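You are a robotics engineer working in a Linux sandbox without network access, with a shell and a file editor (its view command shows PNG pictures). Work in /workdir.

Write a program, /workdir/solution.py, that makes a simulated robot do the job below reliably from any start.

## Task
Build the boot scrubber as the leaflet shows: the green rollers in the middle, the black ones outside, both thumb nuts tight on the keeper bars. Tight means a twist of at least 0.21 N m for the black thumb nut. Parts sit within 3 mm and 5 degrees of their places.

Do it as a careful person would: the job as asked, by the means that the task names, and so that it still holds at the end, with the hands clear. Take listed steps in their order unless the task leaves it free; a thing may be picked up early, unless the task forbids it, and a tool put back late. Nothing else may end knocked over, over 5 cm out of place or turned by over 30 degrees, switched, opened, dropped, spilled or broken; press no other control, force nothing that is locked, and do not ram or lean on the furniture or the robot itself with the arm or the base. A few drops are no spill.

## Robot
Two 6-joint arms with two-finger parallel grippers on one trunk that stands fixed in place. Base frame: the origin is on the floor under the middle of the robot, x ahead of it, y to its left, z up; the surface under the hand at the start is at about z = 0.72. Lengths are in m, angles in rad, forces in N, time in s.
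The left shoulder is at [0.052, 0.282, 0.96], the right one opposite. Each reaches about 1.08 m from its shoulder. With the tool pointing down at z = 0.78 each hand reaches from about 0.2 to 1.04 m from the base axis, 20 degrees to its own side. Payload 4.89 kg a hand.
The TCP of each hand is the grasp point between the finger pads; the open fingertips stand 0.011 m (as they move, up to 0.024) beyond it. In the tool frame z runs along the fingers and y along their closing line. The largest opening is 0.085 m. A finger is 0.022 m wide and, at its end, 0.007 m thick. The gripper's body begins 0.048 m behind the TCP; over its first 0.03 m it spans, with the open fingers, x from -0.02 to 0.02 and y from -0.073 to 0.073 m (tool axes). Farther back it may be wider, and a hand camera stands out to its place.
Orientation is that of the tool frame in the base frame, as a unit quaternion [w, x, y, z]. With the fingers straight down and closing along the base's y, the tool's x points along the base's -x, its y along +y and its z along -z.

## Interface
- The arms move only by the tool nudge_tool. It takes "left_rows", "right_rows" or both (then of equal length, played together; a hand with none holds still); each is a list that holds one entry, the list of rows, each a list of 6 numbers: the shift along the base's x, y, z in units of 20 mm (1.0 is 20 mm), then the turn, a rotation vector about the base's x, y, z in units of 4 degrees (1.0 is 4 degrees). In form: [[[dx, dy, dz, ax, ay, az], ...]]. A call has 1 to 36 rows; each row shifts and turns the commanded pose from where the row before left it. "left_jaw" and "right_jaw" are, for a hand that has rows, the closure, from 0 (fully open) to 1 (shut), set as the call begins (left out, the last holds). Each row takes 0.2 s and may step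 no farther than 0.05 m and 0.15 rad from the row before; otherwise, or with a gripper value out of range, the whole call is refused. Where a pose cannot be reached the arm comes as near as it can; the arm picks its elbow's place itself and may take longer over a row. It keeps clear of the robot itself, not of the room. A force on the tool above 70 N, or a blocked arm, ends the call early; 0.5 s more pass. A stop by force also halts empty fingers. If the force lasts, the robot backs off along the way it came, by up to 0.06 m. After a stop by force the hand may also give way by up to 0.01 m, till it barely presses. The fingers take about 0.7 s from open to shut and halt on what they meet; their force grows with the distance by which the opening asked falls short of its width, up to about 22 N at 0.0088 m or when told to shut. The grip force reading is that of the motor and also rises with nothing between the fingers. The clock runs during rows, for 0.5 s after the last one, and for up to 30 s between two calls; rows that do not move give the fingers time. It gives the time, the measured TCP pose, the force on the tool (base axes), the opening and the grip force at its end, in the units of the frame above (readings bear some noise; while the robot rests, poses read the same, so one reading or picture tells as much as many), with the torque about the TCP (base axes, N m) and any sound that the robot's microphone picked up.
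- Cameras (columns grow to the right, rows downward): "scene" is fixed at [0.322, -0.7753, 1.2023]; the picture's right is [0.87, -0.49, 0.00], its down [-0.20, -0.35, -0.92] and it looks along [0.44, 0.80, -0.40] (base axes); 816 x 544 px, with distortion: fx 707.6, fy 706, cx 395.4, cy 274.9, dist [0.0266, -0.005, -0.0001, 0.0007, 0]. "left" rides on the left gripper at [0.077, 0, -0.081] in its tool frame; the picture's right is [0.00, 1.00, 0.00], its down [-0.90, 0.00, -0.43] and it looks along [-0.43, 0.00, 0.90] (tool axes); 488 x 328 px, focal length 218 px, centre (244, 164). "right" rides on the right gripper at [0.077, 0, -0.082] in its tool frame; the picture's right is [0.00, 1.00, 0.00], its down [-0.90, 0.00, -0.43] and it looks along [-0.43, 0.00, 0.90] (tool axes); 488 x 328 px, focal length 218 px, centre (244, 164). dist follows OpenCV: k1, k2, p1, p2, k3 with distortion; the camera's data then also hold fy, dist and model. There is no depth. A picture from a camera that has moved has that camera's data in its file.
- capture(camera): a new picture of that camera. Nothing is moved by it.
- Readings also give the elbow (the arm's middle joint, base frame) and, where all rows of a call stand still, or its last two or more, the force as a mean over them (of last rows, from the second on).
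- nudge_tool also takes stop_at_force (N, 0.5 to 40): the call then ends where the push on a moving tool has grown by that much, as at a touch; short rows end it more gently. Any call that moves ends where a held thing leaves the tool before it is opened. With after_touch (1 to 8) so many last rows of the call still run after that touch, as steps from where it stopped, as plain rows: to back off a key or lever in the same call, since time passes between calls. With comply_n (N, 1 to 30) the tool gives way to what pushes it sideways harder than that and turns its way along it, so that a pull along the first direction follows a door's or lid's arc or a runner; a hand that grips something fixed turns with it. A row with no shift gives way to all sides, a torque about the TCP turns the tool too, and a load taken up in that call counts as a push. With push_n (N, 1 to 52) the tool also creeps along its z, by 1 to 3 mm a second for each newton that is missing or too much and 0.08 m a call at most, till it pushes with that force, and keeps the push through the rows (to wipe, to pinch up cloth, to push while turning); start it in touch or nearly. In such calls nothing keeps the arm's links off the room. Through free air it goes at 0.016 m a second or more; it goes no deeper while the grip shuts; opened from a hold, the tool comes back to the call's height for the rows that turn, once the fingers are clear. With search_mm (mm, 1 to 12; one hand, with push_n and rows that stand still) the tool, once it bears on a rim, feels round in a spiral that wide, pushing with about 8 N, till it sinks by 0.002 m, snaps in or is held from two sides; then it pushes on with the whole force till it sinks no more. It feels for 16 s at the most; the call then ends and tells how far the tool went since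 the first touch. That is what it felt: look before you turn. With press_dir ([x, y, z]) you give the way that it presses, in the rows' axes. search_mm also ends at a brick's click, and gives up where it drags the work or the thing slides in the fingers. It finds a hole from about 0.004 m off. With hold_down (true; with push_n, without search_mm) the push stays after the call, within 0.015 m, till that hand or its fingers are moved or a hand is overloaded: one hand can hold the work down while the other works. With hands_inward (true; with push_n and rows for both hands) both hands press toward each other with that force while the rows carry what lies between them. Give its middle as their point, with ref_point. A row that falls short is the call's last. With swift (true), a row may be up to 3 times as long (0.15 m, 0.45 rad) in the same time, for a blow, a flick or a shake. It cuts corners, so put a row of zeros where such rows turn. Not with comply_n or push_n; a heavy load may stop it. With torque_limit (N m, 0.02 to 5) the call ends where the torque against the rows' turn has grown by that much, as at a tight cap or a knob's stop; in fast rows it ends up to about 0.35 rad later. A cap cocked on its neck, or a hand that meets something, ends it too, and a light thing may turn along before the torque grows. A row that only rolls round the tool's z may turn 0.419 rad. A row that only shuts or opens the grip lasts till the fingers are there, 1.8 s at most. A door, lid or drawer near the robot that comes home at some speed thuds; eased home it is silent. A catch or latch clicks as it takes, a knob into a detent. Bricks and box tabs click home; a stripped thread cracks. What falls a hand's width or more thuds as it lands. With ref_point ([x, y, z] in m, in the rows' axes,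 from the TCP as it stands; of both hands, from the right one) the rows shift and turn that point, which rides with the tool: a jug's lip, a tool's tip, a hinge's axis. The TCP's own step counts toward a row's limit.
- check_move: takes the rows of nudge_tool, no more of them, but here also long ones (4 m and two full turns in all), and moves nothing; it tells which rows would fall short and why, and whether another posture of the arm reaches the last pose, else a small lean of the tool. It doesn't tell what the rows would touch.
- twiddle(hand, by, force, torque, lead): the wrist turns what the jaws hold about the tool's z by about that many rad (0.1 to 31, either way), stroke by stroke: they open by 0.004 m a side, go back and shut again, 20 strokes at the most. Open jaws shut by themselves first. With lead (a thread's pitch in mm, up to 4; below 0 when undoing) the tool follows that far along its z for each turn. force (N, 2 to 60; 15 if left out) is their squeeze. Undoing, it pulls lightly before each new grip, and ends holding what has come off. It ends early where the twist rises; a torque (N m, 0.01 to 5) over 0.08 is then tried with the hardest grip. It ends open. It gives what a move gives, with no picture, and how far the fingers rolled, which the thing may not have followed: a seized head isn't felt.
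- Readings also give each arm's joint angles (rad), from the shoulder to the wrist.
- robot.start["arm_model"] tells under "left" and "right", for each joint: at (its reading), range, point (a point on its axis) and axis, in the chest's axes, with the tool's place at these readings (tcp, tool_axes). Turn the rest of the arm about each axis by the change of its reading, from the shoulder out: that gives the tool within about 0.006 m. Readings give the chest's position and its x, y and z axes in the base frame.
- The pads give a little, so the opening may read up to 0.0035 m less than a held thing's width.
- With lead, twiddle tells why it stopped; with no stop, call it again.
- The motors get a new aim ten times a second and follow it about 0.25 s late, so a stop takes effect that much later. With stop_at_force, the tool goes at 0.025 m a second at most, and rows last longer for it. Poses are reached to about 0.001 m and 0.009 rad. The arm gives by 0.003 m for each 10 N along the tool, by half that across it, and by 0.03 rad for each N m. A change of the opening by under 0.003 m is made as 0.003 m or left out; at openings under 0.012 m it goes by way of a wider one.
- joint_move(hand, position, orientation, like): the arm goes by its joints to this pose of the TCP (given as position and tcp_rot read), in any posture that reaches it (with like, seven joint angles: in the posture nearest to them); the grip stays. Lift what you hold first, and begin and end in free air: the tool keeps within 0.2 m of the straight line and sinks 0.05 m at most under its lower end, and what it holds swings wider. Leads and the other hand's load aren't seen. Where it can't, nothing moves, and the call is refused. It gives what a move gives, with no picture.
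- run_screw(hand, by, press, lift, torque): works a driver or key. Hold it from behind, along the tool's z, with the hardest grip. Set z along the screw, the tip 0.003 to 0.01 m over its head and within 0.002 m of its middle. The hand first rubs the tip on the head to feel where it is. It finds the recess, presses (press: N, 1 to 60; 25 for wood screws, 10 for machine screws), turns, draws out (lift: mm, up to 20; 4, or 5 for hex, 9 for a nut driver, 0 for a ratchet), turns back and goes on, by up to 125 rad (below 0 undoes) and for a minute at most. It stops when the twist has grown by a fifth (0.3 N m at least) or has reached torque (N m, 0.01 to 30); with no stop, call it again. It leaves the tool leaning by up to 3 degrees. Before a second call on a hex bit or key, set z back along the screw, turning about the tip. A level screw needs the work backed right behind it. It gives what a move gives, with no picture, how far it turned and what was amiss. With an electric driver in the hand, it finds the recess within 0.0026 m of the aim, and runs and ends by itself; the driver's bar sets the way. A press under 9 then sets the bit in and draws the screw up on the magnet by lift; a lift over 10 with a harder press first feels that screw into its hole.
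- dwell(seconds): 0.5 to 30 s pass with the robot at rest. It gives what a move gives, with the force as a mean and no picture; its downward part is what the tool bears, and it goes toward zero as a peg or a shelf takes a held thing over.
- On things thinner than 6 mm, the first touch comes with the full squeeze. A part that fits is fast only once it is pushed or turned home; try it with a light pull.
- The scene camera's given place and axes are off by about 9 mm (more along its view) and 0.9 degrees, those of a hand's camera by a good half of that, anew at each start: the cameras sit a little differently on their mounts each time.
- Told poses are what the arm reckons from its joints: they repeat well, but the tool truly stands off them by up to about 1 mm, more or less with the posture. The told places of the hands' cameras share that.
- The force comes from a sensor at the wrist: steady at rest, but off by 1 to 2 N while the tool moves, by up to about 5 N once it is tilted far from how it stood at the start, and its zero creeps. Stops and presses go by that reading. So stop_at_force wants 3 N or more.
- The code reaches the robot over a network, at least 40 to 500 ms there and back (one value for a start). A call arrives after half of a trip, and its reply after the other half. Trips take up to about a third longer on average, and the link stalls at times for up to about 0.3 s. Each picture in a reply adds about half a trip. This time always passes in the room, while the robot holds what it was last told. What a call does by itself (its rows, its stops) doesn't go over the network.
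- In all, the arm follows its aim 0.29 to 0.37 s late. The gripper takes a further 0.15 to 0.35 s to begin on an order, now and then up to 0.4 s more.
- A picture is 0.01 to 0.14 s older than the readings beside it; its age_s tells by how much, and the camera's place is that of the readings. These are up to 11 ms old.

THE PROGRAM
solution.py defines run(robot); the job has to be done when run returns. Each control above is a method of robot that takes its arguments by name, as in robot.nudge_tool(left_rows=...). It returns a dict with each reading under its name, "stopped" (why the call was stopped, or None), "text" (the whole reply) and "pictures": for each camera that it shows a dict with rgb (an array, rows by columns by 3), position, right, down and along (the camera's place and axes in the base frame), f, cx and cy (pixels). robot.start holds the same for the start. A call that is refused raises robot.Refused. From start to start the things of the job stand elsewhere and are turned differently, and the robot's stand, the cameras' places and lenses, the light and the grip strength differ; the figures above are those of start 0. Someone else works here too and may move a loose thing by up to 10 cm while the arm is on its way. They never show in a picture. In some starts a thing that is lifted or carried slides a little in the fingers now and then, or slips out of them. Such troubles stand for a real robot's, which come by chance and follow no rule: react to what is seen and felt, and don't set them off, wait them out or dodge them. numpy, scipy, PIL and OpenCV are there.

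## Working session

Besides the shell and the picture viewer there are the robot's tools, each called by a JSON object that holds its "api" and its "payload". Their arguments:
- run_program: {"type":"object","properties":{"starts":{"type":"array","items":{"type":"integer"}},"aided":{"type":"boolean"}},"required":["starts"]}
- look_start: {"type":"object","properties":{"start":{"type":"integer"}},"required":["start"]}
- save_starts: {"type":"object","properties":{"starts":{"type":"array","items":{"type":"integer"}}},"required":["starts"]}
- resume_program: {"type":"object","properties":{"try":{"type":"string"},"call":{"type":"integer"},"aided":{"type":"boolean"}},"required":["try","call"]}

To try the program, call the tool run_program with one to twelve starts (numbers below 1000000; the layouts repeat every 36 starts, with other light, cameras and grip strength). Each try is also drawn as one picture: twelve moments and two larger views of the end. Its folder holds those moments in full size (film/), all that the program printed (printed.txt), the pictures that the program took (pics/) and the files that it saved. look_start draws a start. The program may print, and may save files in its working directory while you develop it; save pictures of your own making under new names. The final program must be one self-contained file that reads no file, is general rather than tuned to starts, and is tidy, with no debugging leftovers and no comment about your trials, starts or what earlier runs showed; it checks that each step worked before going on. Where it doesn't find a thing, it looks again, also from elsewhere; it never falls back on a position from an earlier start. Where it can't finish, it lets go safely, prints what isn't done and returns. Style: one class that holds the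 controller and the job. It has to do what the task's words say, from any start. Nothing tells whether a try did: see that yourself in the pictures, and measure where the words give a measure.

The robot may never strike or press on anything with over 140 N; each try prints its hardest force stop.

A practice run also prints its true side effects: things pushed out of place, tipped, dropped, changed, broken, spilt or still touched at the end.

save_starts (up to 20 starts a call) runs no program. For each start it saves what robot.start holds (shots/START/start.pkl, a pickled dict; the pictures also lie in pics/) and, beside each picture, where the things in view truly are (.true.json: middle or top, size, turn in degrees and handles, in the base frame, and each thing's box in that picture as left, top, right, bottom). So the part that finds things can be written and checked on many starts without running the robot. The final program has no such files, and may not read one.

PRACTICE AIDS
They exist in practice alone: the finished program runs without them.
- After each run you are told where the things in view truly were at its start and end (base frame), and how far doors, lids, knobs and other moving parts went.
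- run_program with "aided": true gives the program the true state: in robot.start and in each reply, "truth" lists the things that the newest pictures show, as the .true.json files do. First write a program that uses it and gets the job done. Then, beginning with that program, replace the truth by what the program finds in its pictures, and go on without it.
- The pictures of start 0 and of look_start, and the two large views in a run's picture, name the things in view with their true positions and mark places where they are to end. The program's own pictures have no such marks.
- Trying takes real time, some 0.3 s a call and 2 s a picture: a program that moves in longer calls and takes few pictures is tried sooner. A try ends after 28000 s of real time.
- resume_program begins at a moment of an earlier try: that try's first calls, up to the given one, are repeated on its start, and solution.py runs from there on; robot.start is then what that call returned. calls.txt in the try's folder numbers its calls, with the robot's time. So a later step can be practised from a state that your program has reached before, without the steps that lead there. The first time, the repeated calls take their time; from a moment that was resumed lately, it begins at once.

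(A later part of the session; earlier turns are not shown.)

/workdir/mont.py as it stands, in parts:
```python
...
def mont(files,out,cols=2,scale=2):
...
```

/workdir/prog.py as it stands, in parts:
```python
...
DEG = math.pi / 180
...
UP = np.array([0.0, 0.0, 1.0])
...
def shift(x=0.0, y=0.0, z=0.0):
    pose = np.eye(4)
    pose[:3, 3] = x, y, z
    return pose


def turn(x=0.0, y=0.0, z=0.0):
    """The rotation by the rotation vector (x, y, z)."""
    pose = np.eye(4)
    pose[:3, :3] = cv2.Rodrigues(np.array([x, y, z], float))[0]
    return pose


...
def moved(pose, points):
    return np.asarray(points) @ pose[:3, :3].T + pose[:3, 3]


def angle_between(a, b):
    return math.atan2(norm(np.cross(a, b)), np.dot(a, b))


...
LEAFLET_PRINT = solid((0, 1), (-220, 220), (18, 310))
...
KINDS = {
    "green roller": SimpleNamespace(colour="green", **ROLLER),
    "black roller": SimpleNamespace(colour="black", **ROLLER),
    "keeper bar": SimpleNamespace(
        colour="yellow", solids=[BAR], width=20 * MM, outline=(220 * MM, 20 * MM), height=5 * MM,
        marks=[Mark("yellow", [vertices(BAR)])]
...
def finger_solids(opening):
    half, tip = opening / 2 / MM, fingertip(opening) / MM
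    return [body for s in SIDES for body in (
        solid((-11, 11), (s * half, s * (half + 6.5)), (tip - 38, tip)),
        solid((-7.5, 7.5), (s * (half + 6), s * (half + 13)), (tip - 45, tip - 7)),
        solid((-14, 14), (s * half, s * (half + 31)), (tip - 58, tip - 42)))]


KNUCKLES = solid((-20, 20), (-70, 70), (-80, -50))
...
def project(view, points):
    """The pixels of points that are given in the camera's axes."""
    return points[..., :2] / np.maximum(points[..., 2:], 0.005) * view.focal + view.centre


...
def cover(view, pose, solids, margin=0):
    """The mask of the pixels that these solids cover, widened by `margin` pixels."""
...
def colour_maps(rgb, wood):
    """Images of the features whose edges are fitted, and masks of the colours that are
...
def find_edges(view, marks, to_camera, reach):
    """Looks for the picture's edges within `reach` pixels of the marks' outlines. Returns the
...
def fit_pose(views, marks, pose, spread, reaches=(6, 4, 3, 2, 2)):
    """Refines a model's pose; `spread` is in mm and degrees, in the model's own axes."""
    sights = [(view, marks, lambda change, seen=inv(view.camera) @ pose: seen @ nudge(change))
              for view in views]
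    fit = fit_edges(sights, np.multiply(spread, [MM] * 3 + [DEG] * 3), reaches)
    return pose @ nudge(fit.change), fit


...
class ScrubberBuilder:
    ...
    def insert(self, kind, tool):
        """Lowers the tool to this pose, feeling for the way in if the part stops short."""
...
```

```bash
cd /workdir && sed -n 270,296p runs/012_start0/calls.txt | cut -c1-250; cat runs/012_start0/printed.txt | tail -30 | cut -c1-300; python3 -c "
import pickle
r=pickle.load(open('runs/012_start0/rec.pkl','rb'))
for i in list(range(274,295))+list(range(333,349)):
    n,kw,res,t=r['calls'][i]
    h='left' if i<300 else 'right'
    print(i+1,n,kw if n!='nudge_tool' else '',res.get(h+'_position'),res.get(h+'_ft_torque'),res.get(h+'_contact_force'),res.get(h+'_gripper_width'),res.get(h+'_gripper_force'),res.get('strokes'),res.get('fingers rolled'),round(res[h+'_joint angles'][-1],2) if h+'_joint angles' in res else '', res.get('sound',''))
print(r['calls'][279][2].keys())
"
```

```text
270 518.1 s nudge_tool
271 519.1 s nudge_tool
272 520.2 s nudge_tool
273 521.3 s nudge_tool
274 524.1 s nudge_tool
275 525.5 s nudge_tool
276 527.4 s nudge_tool
277 529.0 s nudge_tool
278 531.2 s nudge_tool
279 598.5 s twiddle
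280 662.7 s twiddle
281 740.3 s twiddle
282 801.8 s twiddle
283 880.1 s twiddle
284 959.5 s twiddle
285 960.6 s dwell
286 962.3 s nudge_tool
287 963.8 s nudge_tool
288 965.3 s nudge_tool
289 966.8 s nudge_tool
290 968.2 s nudge_tool
291 969.7 s nudge_tool
292 971.2 s nudge_tool
293 972.7 s nudge_tool
294 974.1 s nudge_tool
295 975.4 s nudge_tool
296 977.3 s nudge_tool
[] 8 {'l': 0.26, 'r': 0.22}
275 nudge_tool  [0.7732, 0.0395, 0.8146] [-0.03, -0.04, -0.01] [-0.1, 0.2, -0.2] 0.0368 0.0 None None 0.06 
276 nudge_tool  [0.7737, 0.0391, 0.8692] [0.1, -0.04, -0.03] [-0.3, -0.7, 0.3] 0.0368 0.0 None None 0.06 
277 nudge_tool  [0.773, 0.0394, 0.8397] [-0.13, -0.16, -0.02] [-1.1, 0.9, 1.1] 0.0416 0.1 None None 0.33 
278 nudge_tool  [0.7728, 0.0395, 0.8152] [0.08, -0.16, -0.01] [-1.0, -0.5, -0.4] 0.0416 0.0 None None 0.33 
279 twiddle {'hand': 'left', 'by': 20, 'force': 15, 'lead': 1.0, 'torque': 0.3} [0.7726, 0.0394, 0.8132] [0.03, -0.1, -0.03] [-0.6, -0.2, 0.7] 0.042 0.1 7 18.675 -2.63 
280 twiddle {'hand': 'left', 'by': 20, 'force': 15, 'lead': 1.0, 'torque': 0.3} [0.7724, 0.0396, 0.8122] [0.07, -0.03, -0.03] [-0.1, -0.4, 0.4] 0.042 0.1 6 15.708 -2.63 
281 twiddle {'hand': 'left', 'by': 20, 'force': 15, 'lead': 1.0, 'torque': 0.3} [0.7729, 0.0399, 0.8119] [0.09, -0.13, -0.03] [-0.8, -0.5, 0.6] 0.0424 0.0 8 9.582 1.19 
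282 twiddle {'hand': 'left', 'by': 20, 'force': 15, 'lead': 1.0, 'torque': 0.3} [0.7731, 0.0396, 0.8112] [-0.11, -0.06, -0.01] [-0.2, 1.0, -0.3] 0.0416 0.1 7 13.265 -2.63 
283 twiddle {'hand': 'left', 'by': 20, 'force': 15, 'lead': 1.0, 'torque': 0.3} [0.7731, 0.0393, 0.8108] [0.03, -0.08, -0.02] [-0.5, 0.0, -0.8] 0.0416 0.0 7 10.402 -0.52 
284 twiddle {'hand': 'left', 'by': 20, 'force': 15, 'lead': 1.0, 'torque': 0.3} [0.7729, 0.0398, 0.8105] [0.07, -0.03, -0.02] [-0.1, -0.5, 0.3] 0.0416 0.1 8 12.531 -0.59 
285 dwell {'seconds': 0.5} [0.7729, 0.0398, 0.8105] [0.09, -0.01, -0.02] [0.0, -0.6, 0.3] 0.0416 0.0 None None -0.59 
286 nudge_tool  [0.7729, 0.0398, 0.8105] [0.13, -0.08, -0.02] [-0.8, -0.1, 1.0] 0.0272 21.7 None None -0.58 
287 nudge_tool  [0.7729, 0.0397, 0.8105] [-0.01, -0.04, 0.24] [-0.2, -0.2, 0.0] 0.0272 21.6 None None -0.61 
288 nudge_tool  [0.7729, 0.0397, 0.8105] [0.03, -0.2, 0.21] [-1.1, 0.4, -0.8] 0.0276 22.2 None None -0.65 
289 nudge_tool  [0.7729, 0.0397, 0.8105] [0.13, -0.26, 0.17] [-1.4, -0.4, -0.6] 0.0276 21.8 None None -0.68 
290 nudge_tool  [0.7729, 0.0397, 0.8104] [0.08, -0.2, 0.11] [-1.4, -0.2, -0.6] 0.0276 21.7 None None -0.72 
291 nudge_tool  [0.7729, 0.0397, 0.8104] [0.04, -0.16, 0.14] [-1.4, 0.2, -0.2] 0.028 21.5 None None -0.76 
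292 nudge_tool  [0.7729, 0.0397, 0.8104] [0.03, -0.12, 0.14] [0.6, 0.3, -0.8] 0.028 21.4 None None -0.79 
293 nudge_tool  [0.7729, 0.0397, 0.8104] [0.18, -0.21, 0.08] [-1.8, -0.7, 0.1] 0.028 21.9 None None -0.82 
294 nudge_tool  [0.7729, 0.0397, 0.8103] [0.05, 0.1, 0.1] [-0.1, -0.6, -0.1] 0.028 21.8 None None -0.86 
295 nudge_tool  [0.7729, 0.0397, 0.8104] [0.08, 0.0, -0.03] [0.0, -0.5, -0.6] 0.042 0.1 None None -0.87 
334 nudge_tool  [0.7732, -0.1604, 0.8392] [0.08, -0.04, 0.01] [-0.2, -0.4, 0.5] 0.042 0.0 None None 0.17 
335 nudge_tool  [0.7727, -0.1606, 0.8156] [0.14, -0.06, 0.0] [-0.4, -0.9, 0.8] 0.042 0.0 None None 0.17 
336 twiddle {'hand': 'right', 'by': 20, 'force': 15, 'lead': 1.0, 'torque': 0.3} [0.7723, -0.1602, 0.8136] [0.11, 0.05, 0.0] [0.3, -0.6, 0.0] 0.0416 0.1 7 18.151 2.62 
337 twiddle {'hand': 'right', 'by': 20, 'force': 15, 'lead': 1.0, 'torque': 0.3} [0.7725, -0.1602, 0.8122] [0.15, -0.08, 0.0] [-0.5, -0.9, 0.5] 0.0416 0.1 6 15.708 2.61 
338 twiddle {'hand': 'right', 'by': 20, 'force': 15, 'lead': 1.0, 'torque': 0.3} [0.7723, -0.1599, 0.8113] [0.13, -0.06, 0.0] [-0.3, -0.8, 0.3] 0.0416 0.0 7 8.116 -1.9 
339 dwell {'seconds': 0.5} [0.7723, -0.1599, 0.8113] [0.17, -0.02, 0.0] [-0.1, -1.1, 0.3] 0.0416 0.1 None None -1.9 
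340 nudge_tool  [0.7723, -0.1599, 0.8114] [0.24, -0.23, 0.06] [-1.5, -1.4, 0.8] 0.0272 21.8 None None -1.9 
341 nudge_tool  [0.7723, -0.1599, 0.8114] [0.14, -0.16, 0.22] [0.4, -0.4, 0.2] 0.0276 21.6 None None -1.87 
342 nudge_tool  [0.7723, -0.1598, 0.8114] [0.21, 0.05, 0.16] [-0.8, -1.4, 1.2] 0.0276 21.5 None None -1.83 
343 nudge_tool  [0.7723, -0.1598, 0.8113] [0.07, -0.15, 0.18] [-1.9, -0.2, 1.5] 0.0276 21.7 None None -1.8 
344 nudge_tool  [0.7723, -0.1598, 0.8113] [0.08, -0.1, 0.17] [0.4, -0.3, 0.7] 0.0276 22.0 None None -1.76 
345 nudge_tool  [0.7723, -0.1598, 0.8113] [0.1, 0.01, 0.14] [-0.8, -0.5, 1.1] 0.028 21.8 None None -1.73 
346 nudge_tool  [0.7724, -0.1598, 0.8113] [0.17, -0.1, 0.14] [0.5, -0.7, 0.6] 0.028 21.8 None None -1.7 
347 nudge_tool  [0.7724, -0.1598, 0.8113] [0.19, -0.07, 0.11] [-0.9, -1.1, 1.5] 0.028 21.4 None None -1.66 
348 nudge_tool  [0.7724, -0.1598, 0.8112] [0.19, -0.03, 0.13] [0.7, -1.0, -0.4] 0.028 22.2 None None -1.63 
349 nudge_tool  [0.7724, -0.1598, 0.8112] [0.17, -0.05, -0.01] [-0.2, -1.0, -0.3] 0.042 0.1 None None -1.62 
dict_keys(['stopped', 'time_s', 'left_position', 'left_tcp_rot', 'left_contact_force', 'left_mean force', 'left_ft_torque', 'left_gripper_width', 'left_gripper_force', 'left_joint angles', 'left_elbow', 'right_position', 'right_tcp_rot', 'right_contact_force', 'right_mean force', 'right_ft_torque', 'right_gripper_width', 'right_gripper_force', 'right_joint angles', 'right_elbow', 'chest position', 'chest axes', 'fingers rolled', 'strokes', 'truth'])
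```

```bash
cd /workdir && for r in 007 008 009; do echo == $r; tail -25 runs/${r}_start0/printed.txt | cut -c1-260; done
```

```text
== 007
tw t 231.1 [0.7735, -0.1599, 0.7931] yaw 0.1 F [0.5, -0.5, -0.2] T [0.08, 0.07, 0.0] w 0.0 17.4 the jaws are shut, and hold nothing ['fingers rolled: 0.0', 'strokes: 0', 'stopped: the jaws are shut, and hold nothing']
   T yellow keeper bar [0.643, 0.413, 0.738] 109.0 0 {}
   T yellow keeper bar [0.773, 0.026, 0.775] -84.0 1 {}
   T black thumb nut [0.817, 0.471, 0.743] -16.0 38 {}
   T black thumb nut [0.859, -0.125, 0.74] 38.0 0 {}
tw t 233.9 [0.7735, -0.1599, 0.7931] yaw 0.1 F [0.6, -0.3, -0.4] T [0.04, 0.08, 0.01] w 0.0 17.7 the jaws are shut, and hold nothing ['fingers rolled: 0.0', 'strokes: 0', 'stopped: the jaws are shut, and hold nothing']
   T yellow keeper bar [0.643, 0.413, 0.738] 109.0 0 {}
   T yellow keeper bar [0.773, 0.026, 0.775] -84.0 1 {}
   T black thumb nut [0.817, 0.471, 0.743] -16.0 38 {}
   T black thumb nut [0.859, -0.125, 0.74] 38.0 0 {}
tw t 237.0 [0.7735, -0.1599, 0.7931] yaw 0.1 F [0.6, -0.4, -0.2] T [0.06, 0.09, 0.0] w 0.0 17.7 the jaws are shut, and hold nothing ['fingers rolled: 0.0', 'strokes: 0', 'stopped: the jaws are shut, and hold nothing']
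   T yellow keeper bar [0.643, 0.413, 0.738] 109.0 0 {}
   T yellow keeper bar [0.773, 0.026, 0.775] -84.0 1 {}
   T black thumb nut [0.817, 0.471, 0.743] -16.0 38 {}
   T black thumb nut [0.859, -0.125, 0.74] 38.0 0 {}
tw t 240.1 [0.7735, -0.1599, 0.7931] yaw 0.1 F [0.3, -0.3, -0.3] T [0.05, 0.04, 0.01] w 0.0 17.7 the jaws are shut, and hold nothing ['fingers rolled: 0.0', 'strokes: 0', 'stopped: the jaws are shut, and hold nothing']
   T yellow keeper bar [0.643, 0.413, 0.738] 109.0 0 {}
   T yellow keeper bar [0.773, 0.026, 0.775] -84.0 1 {}
   T black thumb nut [0.817, 0.471, 0.743] -16.0 38 {}
   T black thumb nut [0.859, -0.125, 0.74] 38.0 0 {}
tw t 243.0 [0.7735, -0.1599, 0.7931] yaw 0.1 F [0.6, -0.3, -0.3] T [0.05, 0.08, 0.01] w 0.0 17.1 the jaws are shut, and hold nothing ['fingers rolled: 0.0', 'strokes: 0', 'stopped: the jaws are shut, and hold nothing']
   T yellow keeper bar [0.643, 0.413, 0.738] 109.0 0 {}
   T yellow keeper bar [0.773, 0.026, 0.775] -84.0 1 {}
   T black thumb nut [0.817, 0.471, 0.743] -16.0 38 {}
   T black thumb nut [0.859, -0.125, 0.74] 38.0 0 {}
== 008
dwell t 171.0 [0.7736, -0.1597, 0.7942] yaw -0.3 F [0.5, -0.4, 0.3] T [0.07, 0.04, 0.01] w 0.02 22.1  []
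[ 0.844 -0.318  0.   ]
shut t 185.6 [0.844, -0.318, 0.7581] yaw 0.1 F [-0.3, 0.0, -0.5] T [0.04, -0.05, 0.01] w 0.0284 21.6  []
up t 187.7 [0.8438, -0.3181, 0.8397] yaw 0.1 F [-0.2, -0.3, -0.2] T [0.06, -0.03, -0.01] w 0.0284 21.7  []
over t 195.2 [0.7728, -0.1594, 0.8277] yaw -0.2 F [0.0, -0.7, -0.1] T [0.11, -0.01, 0.0] w 0.0284 21.5  []
    [('bar', [0.774, -0.16, 0.774], -90.0, 0), ('nut', [0.772, -0.16, 0.81], 33.0, 4)]
touch t 198.2 [0.7731, -0.1604, 0.8119] yaw 0.3 F [0.6, -0.7, 1.6] T [0.03, 0.02, 0.01] w 0.028 21.6 stopped in row 11 (right hand): FORCE []
    [('bar', [0.774, -0.16, 0.774], -90.0, 0), ('nut', [0.773, -0.16, 0.794], 33.0, 0)]
push t 200.0 [0.7731, -0.1604, 0.8119] yaw 0.3 F [1.9, -1.9, 4.4] T [0.05, 0.01, 0.02] w 0.028 22.0  []
    [('bar', [0.774, -0.16, 0.774], -90.0, 0), ('nut', [0.773, -0.16, 0.794], 33.0, 0)]
tw t 267.4 [0.773, -0.1601, 0.8094] yaw -139.1 F [-0.1, -0.8, 0.1] T [0.12, -0.03, 0.0] w 0.042 0.1  ['fingers rolled: 18.151', 'strokes: 7']
    [('bar', [0.773, -0.16, 0.774], -90.0, 0), ('nut', [0.773, -0.16, 0.791], 75.0, 0)]
tw t 332.5 [0.7727, -0.1603, 0.8061] yaw -138.5 F [0.1, -0.9, 0.7] T [0.14, 0.0, -0.01] w 0.0416 0.1  ['fingers rolled: 15.708', 'strokes: 6']
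    [('bar', [0.773, -0.16, 0.774], -90.0, 0), ('nut', [0.773, -0.16, 0.789], -102.0, 0)]
tw t 370.0 [0.7736, -0.1599, 0.8052] yaw 15.1 F [0.4, -1.1, -0.4] T [0.16, 0.04, 0.0] w 0.0412 0.1 the twist at the wrist rose to the torque asked for ['fingers rolled: 4.363', 'strokes: 4', 'stopped: the twist at the wrist rose to the torque asked for']
    [('bar', [0.773, -0.16, 0.774], -90.0, 0), ('nut', [0.773, -0.16, 0.788], 3.0, 0)]
tw t 444.2 [0.7727, -0.1602, 0.804] yaw 132.4 F [0.0, -0.9, -0.1] T [0.14, -0.01, 0.0] w 0.0412 0.1 the twist at the wrist rose to the torque asked for ['fingers rolled: 7.208', 'strokes: 9', 'stopped: the twist at the wrist rose to the torque asked for']
    [('bar', [0.773, -0.16, 0.774], -90.0, 0), ('nut', [0.773, -0.16, 0.788], -1.0, 0)]
tw t 522.7 [0.7718, -0.1597, 0.8033] yaw -22.3 F [-0.3, -0.5, 0.2] T [0.09, -0.07, 0.0] w 0.0412 0.0  ['fingers rolled: 11.973', 'strokes: 9']
    [('bar', [0.773, -0.16, 0.774], -90.0, 0), ('nut', [0.773, -0.16, 0.788], -9.0, 0)]
tw t 536.4 [0.7719, -0.1597, 0.8038] yaw -29.5 F [-0.1, -1.2, -0.6] T [0.19, -0.04, 0.0] w 0.0412 0.1 the twist at the wrist rose to the torque asked for ['fingers rolled: 0.0', 'strokes: 2', 'stopped: the twist at the wrist rose to the torque asked for']
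    [('bar', [0.773, -0.16, 0.774], -90.0, 0), ('nut', [0.773, -0.16, 0.788], -13.0, 0)]
== 009
    [('nut', [0.773, -0.16, 0.788], 2.0, 0)]
step t 383.8 [0.7728, -0.1603, 0.806] yaw 60.4 F [-0.6, -0.4, -0.2] T [0.05, -0.06, 0.16] w 0.028 21.3  []
    [('nut', [0.773, -0.16, 0.788], 2.0, 0)]
step t 385.7 [0.7729, -0.1603, 0.8061] yaw 54.3 F [-0.3, -0.1, -1.3] T [0.03, -0.01, 0.11] w 0.0276 22.1  []
    [('nut', [0.773, -0.16, 0.788], 2.0, 0)]
step t 387.5 [0.7729, -0.1604, 0.8062] yaw 48.3 F [0.3, -0.6, -1.3] T [0.06, 0.11, 0.15] w 0.0272 21.4  []
    [('nut', [0.773, -0.16, 0.788], 2.0, 0)]
dwell t 390.4 [0.7729, -0.1604, 0.8062] yaw 48.0 F [-1.5, -0.5, -0.2] T [-0.06, 0.03, 0.04] w 0.0272 22.3  []
dwell t 393.1 [0.7729, -0.1604, 0.8062] yaw 48.0 F [-1.0, -0.2, -0.2] T [-0.01, 0.13, -0.01] w 0.0272 21.9  []
    [('nut', [0.773, -0.16, 0.788], 2.0, 0)]
open t 396.0 [0.7729, -0.1604, 0.8062] yaw 48.0 F [-0.4, -0.5, -0.6] T [0.07, -0.07, 0.0] w 0.0404 0.1  []
    [('nut', [0.773, -0.16, 0.788], 2.0, 0)]
shut t 397.9 [0.7729, -0.1603, 0.8062] yaw 48.0 F [-1.4, -1.4, 0.6] T [0.07, -0.22, 0.0] w 0.0272 21.9  []
undo t 399.2 [0.7729, -0.1604, 0.8061] yaw 49.5 F [-0.9, -0.6, 0.9] T [0.07, -0.03, -0.3] w 0.0272 21.4  []
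    [('nut', [0.773, -0.16, 0.788], 2.0, 0)]
undo t 400.7 [0.7729, -0.1603, 0.8061] yaw 51.4 F [0.3, -0.6, 0.5] T [0.12, -0.13, -0.25] w 0.0272 21.4  []
    [('nut', [0.773, -0.16, 0.788], 4.0, 0)]
undo t 402.3 [0.7728, -0.1603, 0.8061] yaw 53.5 F [0.6, 0.1, 0.4] T [0.1, -0.01, -0.25] w 0.0272 21.8  []
    [('nut', [0.773, -0.16, 0.788], 6.0, 0)]
undo t 403.8 [0.7729, -0.1603, 0.8061] yaw 55.5 F [0.3, -0.4, 0.0] T [0.07, -0.08, -0.21] w 0.0272 22.3  []
    [('nut', [0.773, -0.16, 0.788], 8.0, 0)]
undo t 405.3 [0.7728, -0.1603, 0.806] yaw 57.5 F [-1.1, -0.5, 1.5] T [0.11, 0.12, -0.17] w 0.0272 22.4  []
    [('nut', [0.773, -0.16, 0.788], 10.0, 0)]
undo t 406.9 [0.7728, -0.1603, 0.806] yaw 59.6 F [0.3, -0.9, 0.3] T [0.16, 0.06, -0.17] w 0.0272 22.0  []
    [('nut', [0.773, -0.16, 0.788], 12.0, 0)]
```

```bash
cd /workdir && cat > exp1.py <<'EOF'
import numpy as np
def run(robot):
    H='left'
    log=open('log.txt','w',buffering=1)
    def nut():
        t=robot.capture(camera=H)['truth']
        n=[x for x in t if 'thumb' in x['name']]
        n=min(n,key=lambda x:abs(x['centre'][1]-0.04)+abs(x['centre'][0]-0.773))
        return n['centre'],n['yaw']
    def show(tag,r,tr=True):
        print(tag,'t%.0f'%r['time_s'],r[H+'_position'],'j%.2f'%r[H+'_joint angles'][-1],'Tz',r[H+'_ft_torque'][2],'w',r[H+'_gripper_width'],r[H+'_gripper_force'],r.get('fingers rolled',''),r.get('strokes',''),(r['stopped'] or '')[:70],nut() if tr else '',file=log)
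    def play(rows,jaw=None,**k):
        if jaw is not None:k[H+'_jaw']=jaw
        return robot.nudge_tool(**{H+'_rows':[rows]},**k)
    Z=[0]*6
    for i in range(4):
        r=robot.twiddle(hand=H,by=20,force=15,lead=1.0,torque=0.22);show('tw',r)
        if r['stopped']:break
    for i in range(5):
        r=play([Z],1.0);show('shut',r,False)
        r=play([[0,0,0,0,0,-0.25]]*35,torque_limit=0.25);show('turn',r)
        r=play([Z],0.55);show('open',r,False)
    for i in range(4):
        r=play([Z],1.0);show('shut',r,False)
        r=play([[0,0,0,0,0,-1]]*10,torque_limit=0.3);show('turnfast.3',r)
        r=play([[0,0,0,0,0,2]]*4,0.55);show('open',r,False)
    for i in range(3):
        r=play([Z],1.0);show('shut',r,False)
        r=play([[0,0,0,0,0,-1]]*10,torque_limit=0.36);show('turnfast.36',r)
        r=play([[0,0,0,0,0,2]]*4,0.55);show('open',r,False)
EOF
cat > solution.py <<'EOF'
import sys; sys.path.insert(0,'/workdir')
import exp1
def run(robot): exp1.run(robot)
EOF
```

```text
(no output)
```

{"api": "resume_program", "payload": {"try": "012_start0", "call": 278, "aided": true}}

```text
start 0: the program ran to its end; ended at 764 s after 54 calls; force stops 0; side effects: none; picture: runs/013_start0/film.png
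truly, at the start (base frame, m): black brush roller middle [0.773, 0.106, 0.754], turned 0.0 degrees; green brush roller middle [0.773, 0.168, 0.754], turned 0.0 degrees; green brush roller middle [0.773, -0.226, 0.754], turned 0.0 degrees; black brush roller middle [0.773, -0.288, 0.754], turned 0.0 degrees; yellow keeper bar middle [0.682, 0.239, 0.738], turned 103.0 degrees; yellow keeper bar middle [0.773, -0.35, 0.738], turned -90.0 degrees; black thumb nut middle [0.867, 0.309, 0.74], turned 6.0 degrees; black thumb nut middle [0.856, -0.397, 0.74], turned 46.0 degrees; boot scrubber frame middle [0.773, -0.06, 0.763], turned -90.0 degrees; boot scrubber kit board middle [0.763, -0.06, 0.739], turned -90.0 degrees; blue work t-shirt middle [0.855, 0.452, 0.774], its own corners (two of the hem, then the upper outer ends) [[0.894, 0.531, 0.722], [0.853, 0.487, 0.721], [0.801, 0.536, 0.746], [0.837, 0.53, 0.721]], the middle of its top edge [0.847, 0.436, 0.813], 10% lying open
truly, at the end (base frame, m): black brush roller middle [0.857, -0.061, 0.763], turned 90.0 degrees; green brush roller middle [0.744, -0.06, 0.763], turned -90.0 degrees; green brush roller middle [0.801, -0.061, 0.763], turned 90.0 degrees; black brush roller middle [0.688, -0.061, 0.763], turned 90.0 degrees; yellow keeper bar middle [0.773, 0.04, 0.774], turned 90.0 degrees; yellow keeper bar middle [0.773, -0.161, 0.774], turned -90.0 degrees; black thumb nut middle [0.773, 0.04, 0.788], turned -83.0 degrees; black thumb nut middle [0.856, -0.397, 0.74], turned 46.0 degrees; boot scrubber frame middle [0.773, -0.06, 0.763], turned -90.0 degrees; boot scrubber kit board middle [0.763, -0.06, 0.739], turned -90.0 degrees; boot scrubber leaflet middle [1.1, -0.115, 0.853], turned -91.0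 degrees; blue work t-shirt middle [0.855, 0.452, 0.774], its own corners (two of the hem, then the upper outer ends) [[0.894, 0.531, 0.722], [0.853, 0.487, 0.721], [0.801, 0.536, 0.746], [0.837, 0.53, 0.721]], the middle of its top edge [0.847, 0.436, 0.813], 10% lying open
```

```bash
cd /workdir && cat runs/013_start0/log.txt; grep -n -i -B1 -A3 "moving\|went\|turn" runs/013_start0/printed.txt | head
```

```text
tw t598 [0.7727, 0.0395, 0.8132] j-2.63 Tz -0.03 w 0.042 0.0 18.675 7  ([0.773, 0.04, 0.791], -45.0)
tw t663 [0.7727, 0.0395, 0.8111] j-2.63 Tz -0.03 w 0.042 0.0 15.708 6  ([0.773, 0.04, 0.788], 139.0)
tw t699 [0.7726, 0.0395, 0.8111] j-0.27 Tz -0.02 w 0.0416 0.0 3.491 4 the twist at the wrist rose to the torque asked for ([0.773, 0.04, 0.788], -80.0)
shut t702 [0.7726, 0.0395, 0.8112] j-0.27 Tz -0.01 w 0.0272 21.6    
turn t704 [0.7726, 0.0396, 0.8112] j-0.32 Tz -0.06 w 0.0272 21.6   stopped in row 4 (left hand): the torque grew by the amount asked; the ([0.773, 0.04, 0.788], -80.0)
open t705 [0.7726, 0.0396, 0.8112] j-0.31 Tz -0.02 w 0.0384 0.1    
shut t707 [0.7726, 0.0396, 0.8112] j-0.31 Tz -0.02 w 0.0272 21.3    
turn t708 [0.7726, 0.0396, 0.8112] j-0.33 Tz -0.12 w 0.0272 22.0   stopped in row 3 (left hand): the torque grew by the amount asked; the ([0.773, 0.04, 0.788], -80.0)
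open t710 [0.7726, 0.0396, 0.8112] j-0.32 Tz -0.02 w 0.0384 0.2    
shut t712 [0.7726, 0.0396, 0.8113] j-0.32 Tz -0.06 w 0.0272 21.9    
turn t713 [0.7726, 0.0396, 0.8113] j-0.33 Tz -0.09 w 0.0272 21.9   stopped in row 3 (left hand): the torque grew by the amount asked; the ([0.773, 0.04, 0.788], -80.0)
open t714 [0.7726, 0.0396, 0.8113] j-0.33 Tz -0.02 w 0.0384 0.0    
shut t716 [0.7726, 0.0396, 0.8113] j-0.33 Tz -0.01 w 0.0272 21.9    
turn t718 [0.7726, 0.0396, 0.8113] j-0.35 Tz -0.06 w 0.0272 21.0   stopped in row 3 (left hand): the torque grew by the amount asked; the ([0.773, 0.04, 0.788], -81.0)
open t719 [0.7726, 0.0396, 0.8113] j-0.35 Tz -0.01 w 0.0384 0.1    
shut t720 [0.7726, 0.0396, 0.8113] j-0.35 Tz 0.0 w 0.0272 21.7    
turn t722 [0.7726, 0.0396, 0.8113] j-0.36 Tz -0.05 w 0.0272 21.9   stopped in row 3 (left hand): the torque grew by the amount asked; the ([0.773, 0.04, 0.788], -81.0)
open t723 [0.7726, 0.0396, 0.8114] j-0.35 Tz -0.01 w 0.0384 0.1    
shut t725 [0.7726, 0.0396, 0.8114] j-0.35 Tz 0.03 w 0.0272 21.9    
turnfast.3 t726 [0.7726, 0.0396, 0.8114] j-0.38 Tz -0.06 w 0.0276 21.4   stopped in row 3 (left hand): the torque grew by the amount asked; the ([0.773, 0.04, 0.788], -81.0)
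open t728 [0.7727, 0.0396, 0.8116] j0.19 Tz -0.04 w 0.0388 0.0    
shut t730 [0.7727, 0.0395, 0.8116] j0.19 Tz -0.03 w 0.0272 22.0    
turnfast.3 t731 [0.7727, 0.0395, 0.8116] j0.16 Tz -0.07 w 0.0272 22.4   stopped in row 3 (left hand): the torque grew by the amount asked; the ([0.773, 0.04, 0.788], -81.0)
open t733 [0.773, 0.0395, 0.8119] j0.73 Tz -0.03 w 0.0384 0.0    
shut t734 [0.773, 0.0395, 0.8119] j0.73 Tz -0.02 w 0.0272 21.6    
turnfast.3 t735 [0.773, 0.0395, 0.8119] j0.67 Tz -0.06 w 0.0276 21.9   stopped in row 3 (left hand): the torque grew by the amount asked; the ([0.773, 0.04, 0.788], -81.0)
open t737 [0.773, 0.0395, 0.8119] j1.24 Tz -0.02 w 0.0388 0.1    
shut t739 [0.7729, 0.0396, 0.812] j1.24 Tz 0.06 w 0.0272 21.4    
turnfast.3 t740 [0.773, 0.0396, 0.812] j1.19 Tz -0.05 w 0.0276 22.2   stopped in row 3 (left hand): the torque grew by the amount asked; the ([0.773, 0.04, 0.788], -81.0)
open t742 [0.7728, 0.0396, 0.812] j1.75 Tz -0.03 w 0.0388 0.1    
shut t744 [0.7729, 0.0396, 0.812] j1.75 Tz 0.01 w 0.0272 21.6    
turnfast.36 t747 [0.7731, 0.0398, 0.8119] j1.05 Tz 0.17 w 0.028 21.6    ([0.773, 0.04, 0.788], -82.0)
open t749 [0.773, 0.0398, 0.8119] j1.61 Tz -0.03 w 0.038 0.1    
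shut t751 [0.7729, 0.0398, 0.812] j1.61 Tz -0.02 w 0.0276 22.1    
turnfast.36 t754 [0.7731, 0.0398, 0.8119] j0.92 Tz 0.12 w 0.028 21.5    ([0.773, 0.04, 0.788], -83.0)
open t756 [0.7732, 0.0398, 0.8119] j1.47 Tz -0.02 w 0.038 0.2    
shut t758 [0.773, 0.0399, 0.812] j1.47 Tz -0.02 w 0.028 21.4    
turnfast.36 t762 [0.7734, 0.0398, 0.812] j0.77 Tz 0.01 w 0.0276 21.4    ([0.773, 0.04, 0.788], -83.0)
open t764 [0.7733, 0.0399, 0.8119] j1.33 Tz -0.02 w 0.0388 0.0    
```

```bash
cd /workdir && cat t2.py | head -60; ls runs/012_start0/pics | head -5; ls runs/012_start0/pics | wc -l
```

```text
import pickle,time
from prog import *
import dev
np.set_printoptions(precision=2,suppress=True,linewidth=170)
st=pickle.load(open('shots/0/start.pkl','rb'))
def tool_of(r,h):
    T=np.eye(4);T[:3,:3]=dev.rot(r[h+'_tcp_rot']);T[:3,3]=r[h+'_position'];return T
def cam_of(p):
    T=np.eye(4);T[:3,:3]=Rotation.from_matrix(np.array([p['right'],p['down'],p['along']]).T).as_matrix();T[:3,3]=p['position'];return T
told={h:inv(tool_of(st,h))@cam_of(st['pictures'][h]) for h in HANDS}
KIT=shift(0.773,-0.06,0.732)
def mkview(s,mount,kit=KIT):
    h=s['hand'];p=s['pic'];r=s['r']
    tool=cam_of(p)@inv(told[h]);tool[:3,3]=r[h+'_position']
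    v=SimpleNamespace(rgb=cv2.GaussianBlur(p['rgb'].astype('f4'),(0,0),.7)+4,tool=tool,camera=tool@mount,focal=p['f'],centre=np.array([p['cx'],p['cy']])-.5)
    v.free=(~cover(v,tool,finger_solids(r[h+'_gripper_width'])+[KNUCKLES],3)).astype('f4')
    wood=np.median(v.rgb[is_wood(v.rgb)&cover(v,kit,[BOARD])&(v.free>0)],axis=0)
    v.features,v.masks=colour_maps(v.rgb,wood);v.wood=wood
    return v
def draw(v,items,scale=2,reach=2):
    im=cv2.resize(np.clip(v.rgb-4,0,255).astype('u1')[...,::-1],None,fx=scale,fy=scale,interpolation=cv2.INTER_CUBIC)
    cs,_=cv2.findContours(cv2.resize((v.free<.5).astype('u1'),None,fx=scale,fy=scale,interpolation=0),1,1);cv2.drawContours(im,cs,-1,(255,0,255),1)
    for marks,pose in items:
        T=inv(v.camera)@pose
        P,n,l,w,there=find_edges(v,marks,T,reach);uv=project(v,moved(T,P));e=(uv*n).sum(1)-l
        for q,t,ee in zip(uv,there,e):
            cv2.circle(im,tuple(int(round(a)) for a in (q+.5)*scale-.5),1,(0,255,0) if t and abs(ee)<.7 else (0,255,255) if t else (0,0,255),-1)
    return im
if __name__=='__main__':
    for h in HANDS:
        arm=arm_geometry(st['arm_model'][h],np.array(st['chest position']));print(vars(arm));print(vars(posture(arm,tool_of(st,h))),st[h+'_elbow'],st[h+'_joint angles'])
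        print(vars(posture(arm,tool_of(st,h)@turn(z=-.5)))['roll'])
    S=pickle.load(open('runs/004_start0/shots.pkl','rb'))
    def calib(idx):
        V=[mkview(S[i],told['right']) for i in idx]
        k0=KIT@nudge([.004,-.003,0,0,0,.01])
        sights=[(v,FRAME_MARKS,lambda c,v=v:inv(v.camera@nudge(c[:6]))@k0@nudge(np.r_[c[6:9],0,0,c[9]])) for v in V]
        t=time.time();f=fit_edges(sights,[5*MM]*3+[.6*DEG]*3+[6*MM,6*MM,2*MM,1.5*DEG],(12,8,5,3,2,2))
        kit=k0@nudge(np.r_[f.change[6:9],0,0,f.change[9]])
        print(idx,f.change[:3]*1000,f.change[3:6]/DEG,(kit[:3,3]-KIT[:3,3])*1000,kit[1,0]/DEG,f.match,f.points,time.time()-t)
        return told['right']@nudge(f.change[:6]),kit
    calib([0,2,8]);calib([0,2,5,8]);calib([1,3,4,6,7,9]);m,kit=calib(list(range(10)))
    from mont import mont
    V=[mkview(s,m) for s in S]
    for v in V[:10]:
        p,f=fit_pose([v],FRAME_MARKS,kit,(3,3,3,0,0,1));print(f.change[:3]*1000,f.change[5]/DEG,f.match,f.points,v.wood)
    mont([draw(V[i],[(FRAME_MARKS,kit)]) for i in (2,5,17,20)],'view/a.png',2,.8)
    pickle.dump(m,open('m0.pkl','wb'))
000_left.json
000_left.png
000_right.json
000_right.png
000_scene.json
146
```

```bash
cd /workdir && ls runs/012_start0/pics | grep png | tr '\n' ' ' | cut -c1-600; cat mont.py; cat > off.py <<'EOF'
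import pickle,glob,json,time,sys
from prog import *
from mont import mont
np.set_printoptions(precision=1,suppress=True,linewidth=170)
def rundir(r): return sorted(glob.glob(f'/workdir/runs/{int(r):03d}_start*'))[0] if str(r).isdigit() else f'/workdir/runs/{r}'
def load(r):
    d=rundir(r);R=pickle.load(open(d+'/rec.pkl','rb'));R['dir']=d;return R
def view(R,m,free=True):
    d=R['dir'];n=m['n']
    f=f"{d}/pics/{n:03d}_{m['hand']}"
    rgb=cv2.imread(f+'.png')[...,::-1];p=json.load(open(f+'.json'))
    v=SimpleNamespace(raw=rgb,rgb=cv2.GaussianBlur(rgb.astype('f4'),(0,0),.7)+4,tool=m['tool'],camera=m['tool']@R['mounts'][m['hand']],focal=p['f'],centre=np.array([p['cx'],p['cy']])-.5,meta=m)
    hid=cover(v,v.tool,finger_solids(m['opening'])+[KNUCKLES],3)
    if m['leaflet'] is not None: hid|=cover(v,m['leaflet'],[LEAFLET_PRINT])
    v.free=(~hid).astype('f4');v.features,v.masks=colour_maps(v.rgb,m['wood']);return v
def ev(R,tag,n=None): return [e for e in R['events'] if e['tag']==tag and (n is None or e['n']==n)]
def views(R,e): return [view(R,m) for m in e['views']]
def draw(v,items,scale=2,reach=2,crop=None,feature=None):
    base=v.raw[...,::-1].copy()
    if feature:
        f=v.features[feature] if feature in v.features else v.masks[feature];lo,hi=np.percentile(f,[.2,99.8]);base=np.repeat(np.clip((f-lo)/(hi-lo+1e-9)*255,0,255).astype('u1')[...,None],3,2)
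    im=cv2.resize(base,None,fx=scale,fy=scale,interpolation=cv2.INTER_CUBIC)
    cs,_=cv2.findContours(cv2.resize((v.free<.5).astype('u1'),None,fx=scale,fy=scale,interpolation=0),1,1);cv2.drawContours(im,cs,-1,(255,0,255),1)
    for marks,pose in items:
        T=inv(v.camera)@pose
        P,n,l,w,there=find_edges(v,marks,T,reach);uv=project(v,moved(T,P));e=(uv*n).sum(1)-l
        for q,t,ee in zip(uv,there,e):
            cv2.circle(im,tuple(int(round(a)) for a in (q+.5)*scale-.5),1,(0,255,0) if t and abs(ee)<.7 else (0,255,255) if t else (0,0,255),-1)
    if crop is not None:
        c,w,h=crop;u=project(v,moved(inv(v.camera),c))*scale
        im=cv2.getRectSubPix(im,(int(w*scale),int(h*scale)),tuple(map(float,u)))
    return im
EOF
cat > t5.py <<'EOF'
from off import *
R=load(12);e=ev(R,'inspect',192)[0];V=views(R,e)
T=[t for t in V[-1].meta['truth'] if 'bar' in t['name']];t=min(T,key=lambda t:norm(e['pose'][:3,3]-t['centre']))
true=shift(*t['centre'])@turn(z=t['yaw']*DEG+math.pi/2)
M=KINDS['keeper bar'].marks
c=(true[:3,3],150,60)
mont([draw(v,[(M,p)] if p is not None else [],4,crop=c,feature=f) for p,f in ((None,None),(true,None),(true,'yellow')) for v in V],'view/a.png',2,1)
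for p in(true,e['pose']):
    q,f=fit_pose(V,M,p,(6,4,5,15,4,3),(3,2,2));print(f.match,(q[:3,3]-true[:3,3])*1000,angle_between(q[:3,2],UP)/DEG)
EOF
python3 t5.py
```

```text
000_left.png 000_right.png 000_scene.png 005_right.png 009_right.png 013_right.png 016_right.png 020_right.png 024_right.png 028_right.png 034_left.png 038_left.png 042_left.png 045_left.png 049_left.png 052_left.png 056_left.png 060_left.png 063_left.png 068_right.png 072_right.png 076_right.png 080_right.png 084_right.png 095_right.png 110_left.png 114_left.png 117_left.png 121_left.png 124_left.png 135_left.png 147_left.png 151_left.png 154_left.png 158_left.png 162_right.png 173_right.png 186_left.png 190_left.png 194_right.png 198_right.png 201_right.png 211_right.png 220_right.png 223_ri
import cv2,sys,glob,numpy as np,os
def mont(files,out,cols=2,scale=2):
    ims=[]
    for f in files:
        im=cv2.imread(f) if isinstance(f,str) else f
        im=cv2.resize(im,None,fx=scale,fy=scale,interpolation=cv2.INTER_CUBIC if scale>1 else cv2.INTER_AREA)
        if isinstance(f,str): cv2.putText(im,os.path.basename(f)[:-4],(5,18),0,.55,(0,0,255),2)
        ims.append(im)
    H=max(i.shape[0] for i in ims);W=max(i.shape[1] for i in ims)
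    ims=[cv2.copyMakeBorder(i,0,H-i.shape[0],0,W-i.shape[1],0) for i in ims]
    while len(ims)%cols: ims.append(np.zeros_like(ims[0]))
    cv2.imwrite(out,np.vstack([np.hstack(ims[i:i+cols]) for i in range(0,len(ims),cols)]))
if __name__=='__main__':
    mont(sys.argv[4:],sys.argv[1],int(sys.argv[2]),float(sys.argv[3]))[ WARN:0@0.219] global loadsave.cpp:275 findDecoder imread_('/workdir/runs/012_start0/pics/189_right.png'): can't open/read file: check file path/integrity
Traceback (most recent call last):
  File "/workdir/t5.py", line 2, in <module>
    R=load(12);e=ev(R,'inspect',192)[0];V=views(R,e)
                                          ~~~~~^^^^^
  File "/workdir/off.py", line 17, in views
    def views(R,e): return [view(R,m) for m in e['views']]
                            ~~~~^^^^^
  File "/workdir/off.py", line 11, in view
    rgb=cv2.imread(f+'.png')[...,::-1];p=json.load(open(f+'.json'))
        ~~~~~~~~~~~~~~~~~~~~^^^^^^^^^^
TypeError: 'NoneType' object is not subscriptable
```

```bash
cd /workdir && python3 - <<'EOF'
s=open('off.py').read()
s=s.replace("R['dir']=d;return R","R['dir']=d\n    caps=[i+1 for i,c in enumerate(R['calls']) if c[0]=='capture'];fs=sorted(glob.glob(d+'/pics/*.png'),key=lambda f:int(f.split('/')[-1].split('_')[0]))\n    fs=[f[:-4] for f in fs if not f.split('/')[-1].startswith('000')];R['pic']=dict(zip(caps[::-1],fs[::-1]));return R")
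s=s.replace("""f=f"{d}/pics/{n:03d}_{m['hand']}\"""","f=R['pic'][n]")
open('off.py','w').write(s)
EOF
python3 t5.py
```

```text
0.8679932841900477 [-1.2 -0.2  5. ] 1.9097406106410335
0.866153472462354 [-1.8 -0.2  5.1] 1.9146660832131617
```

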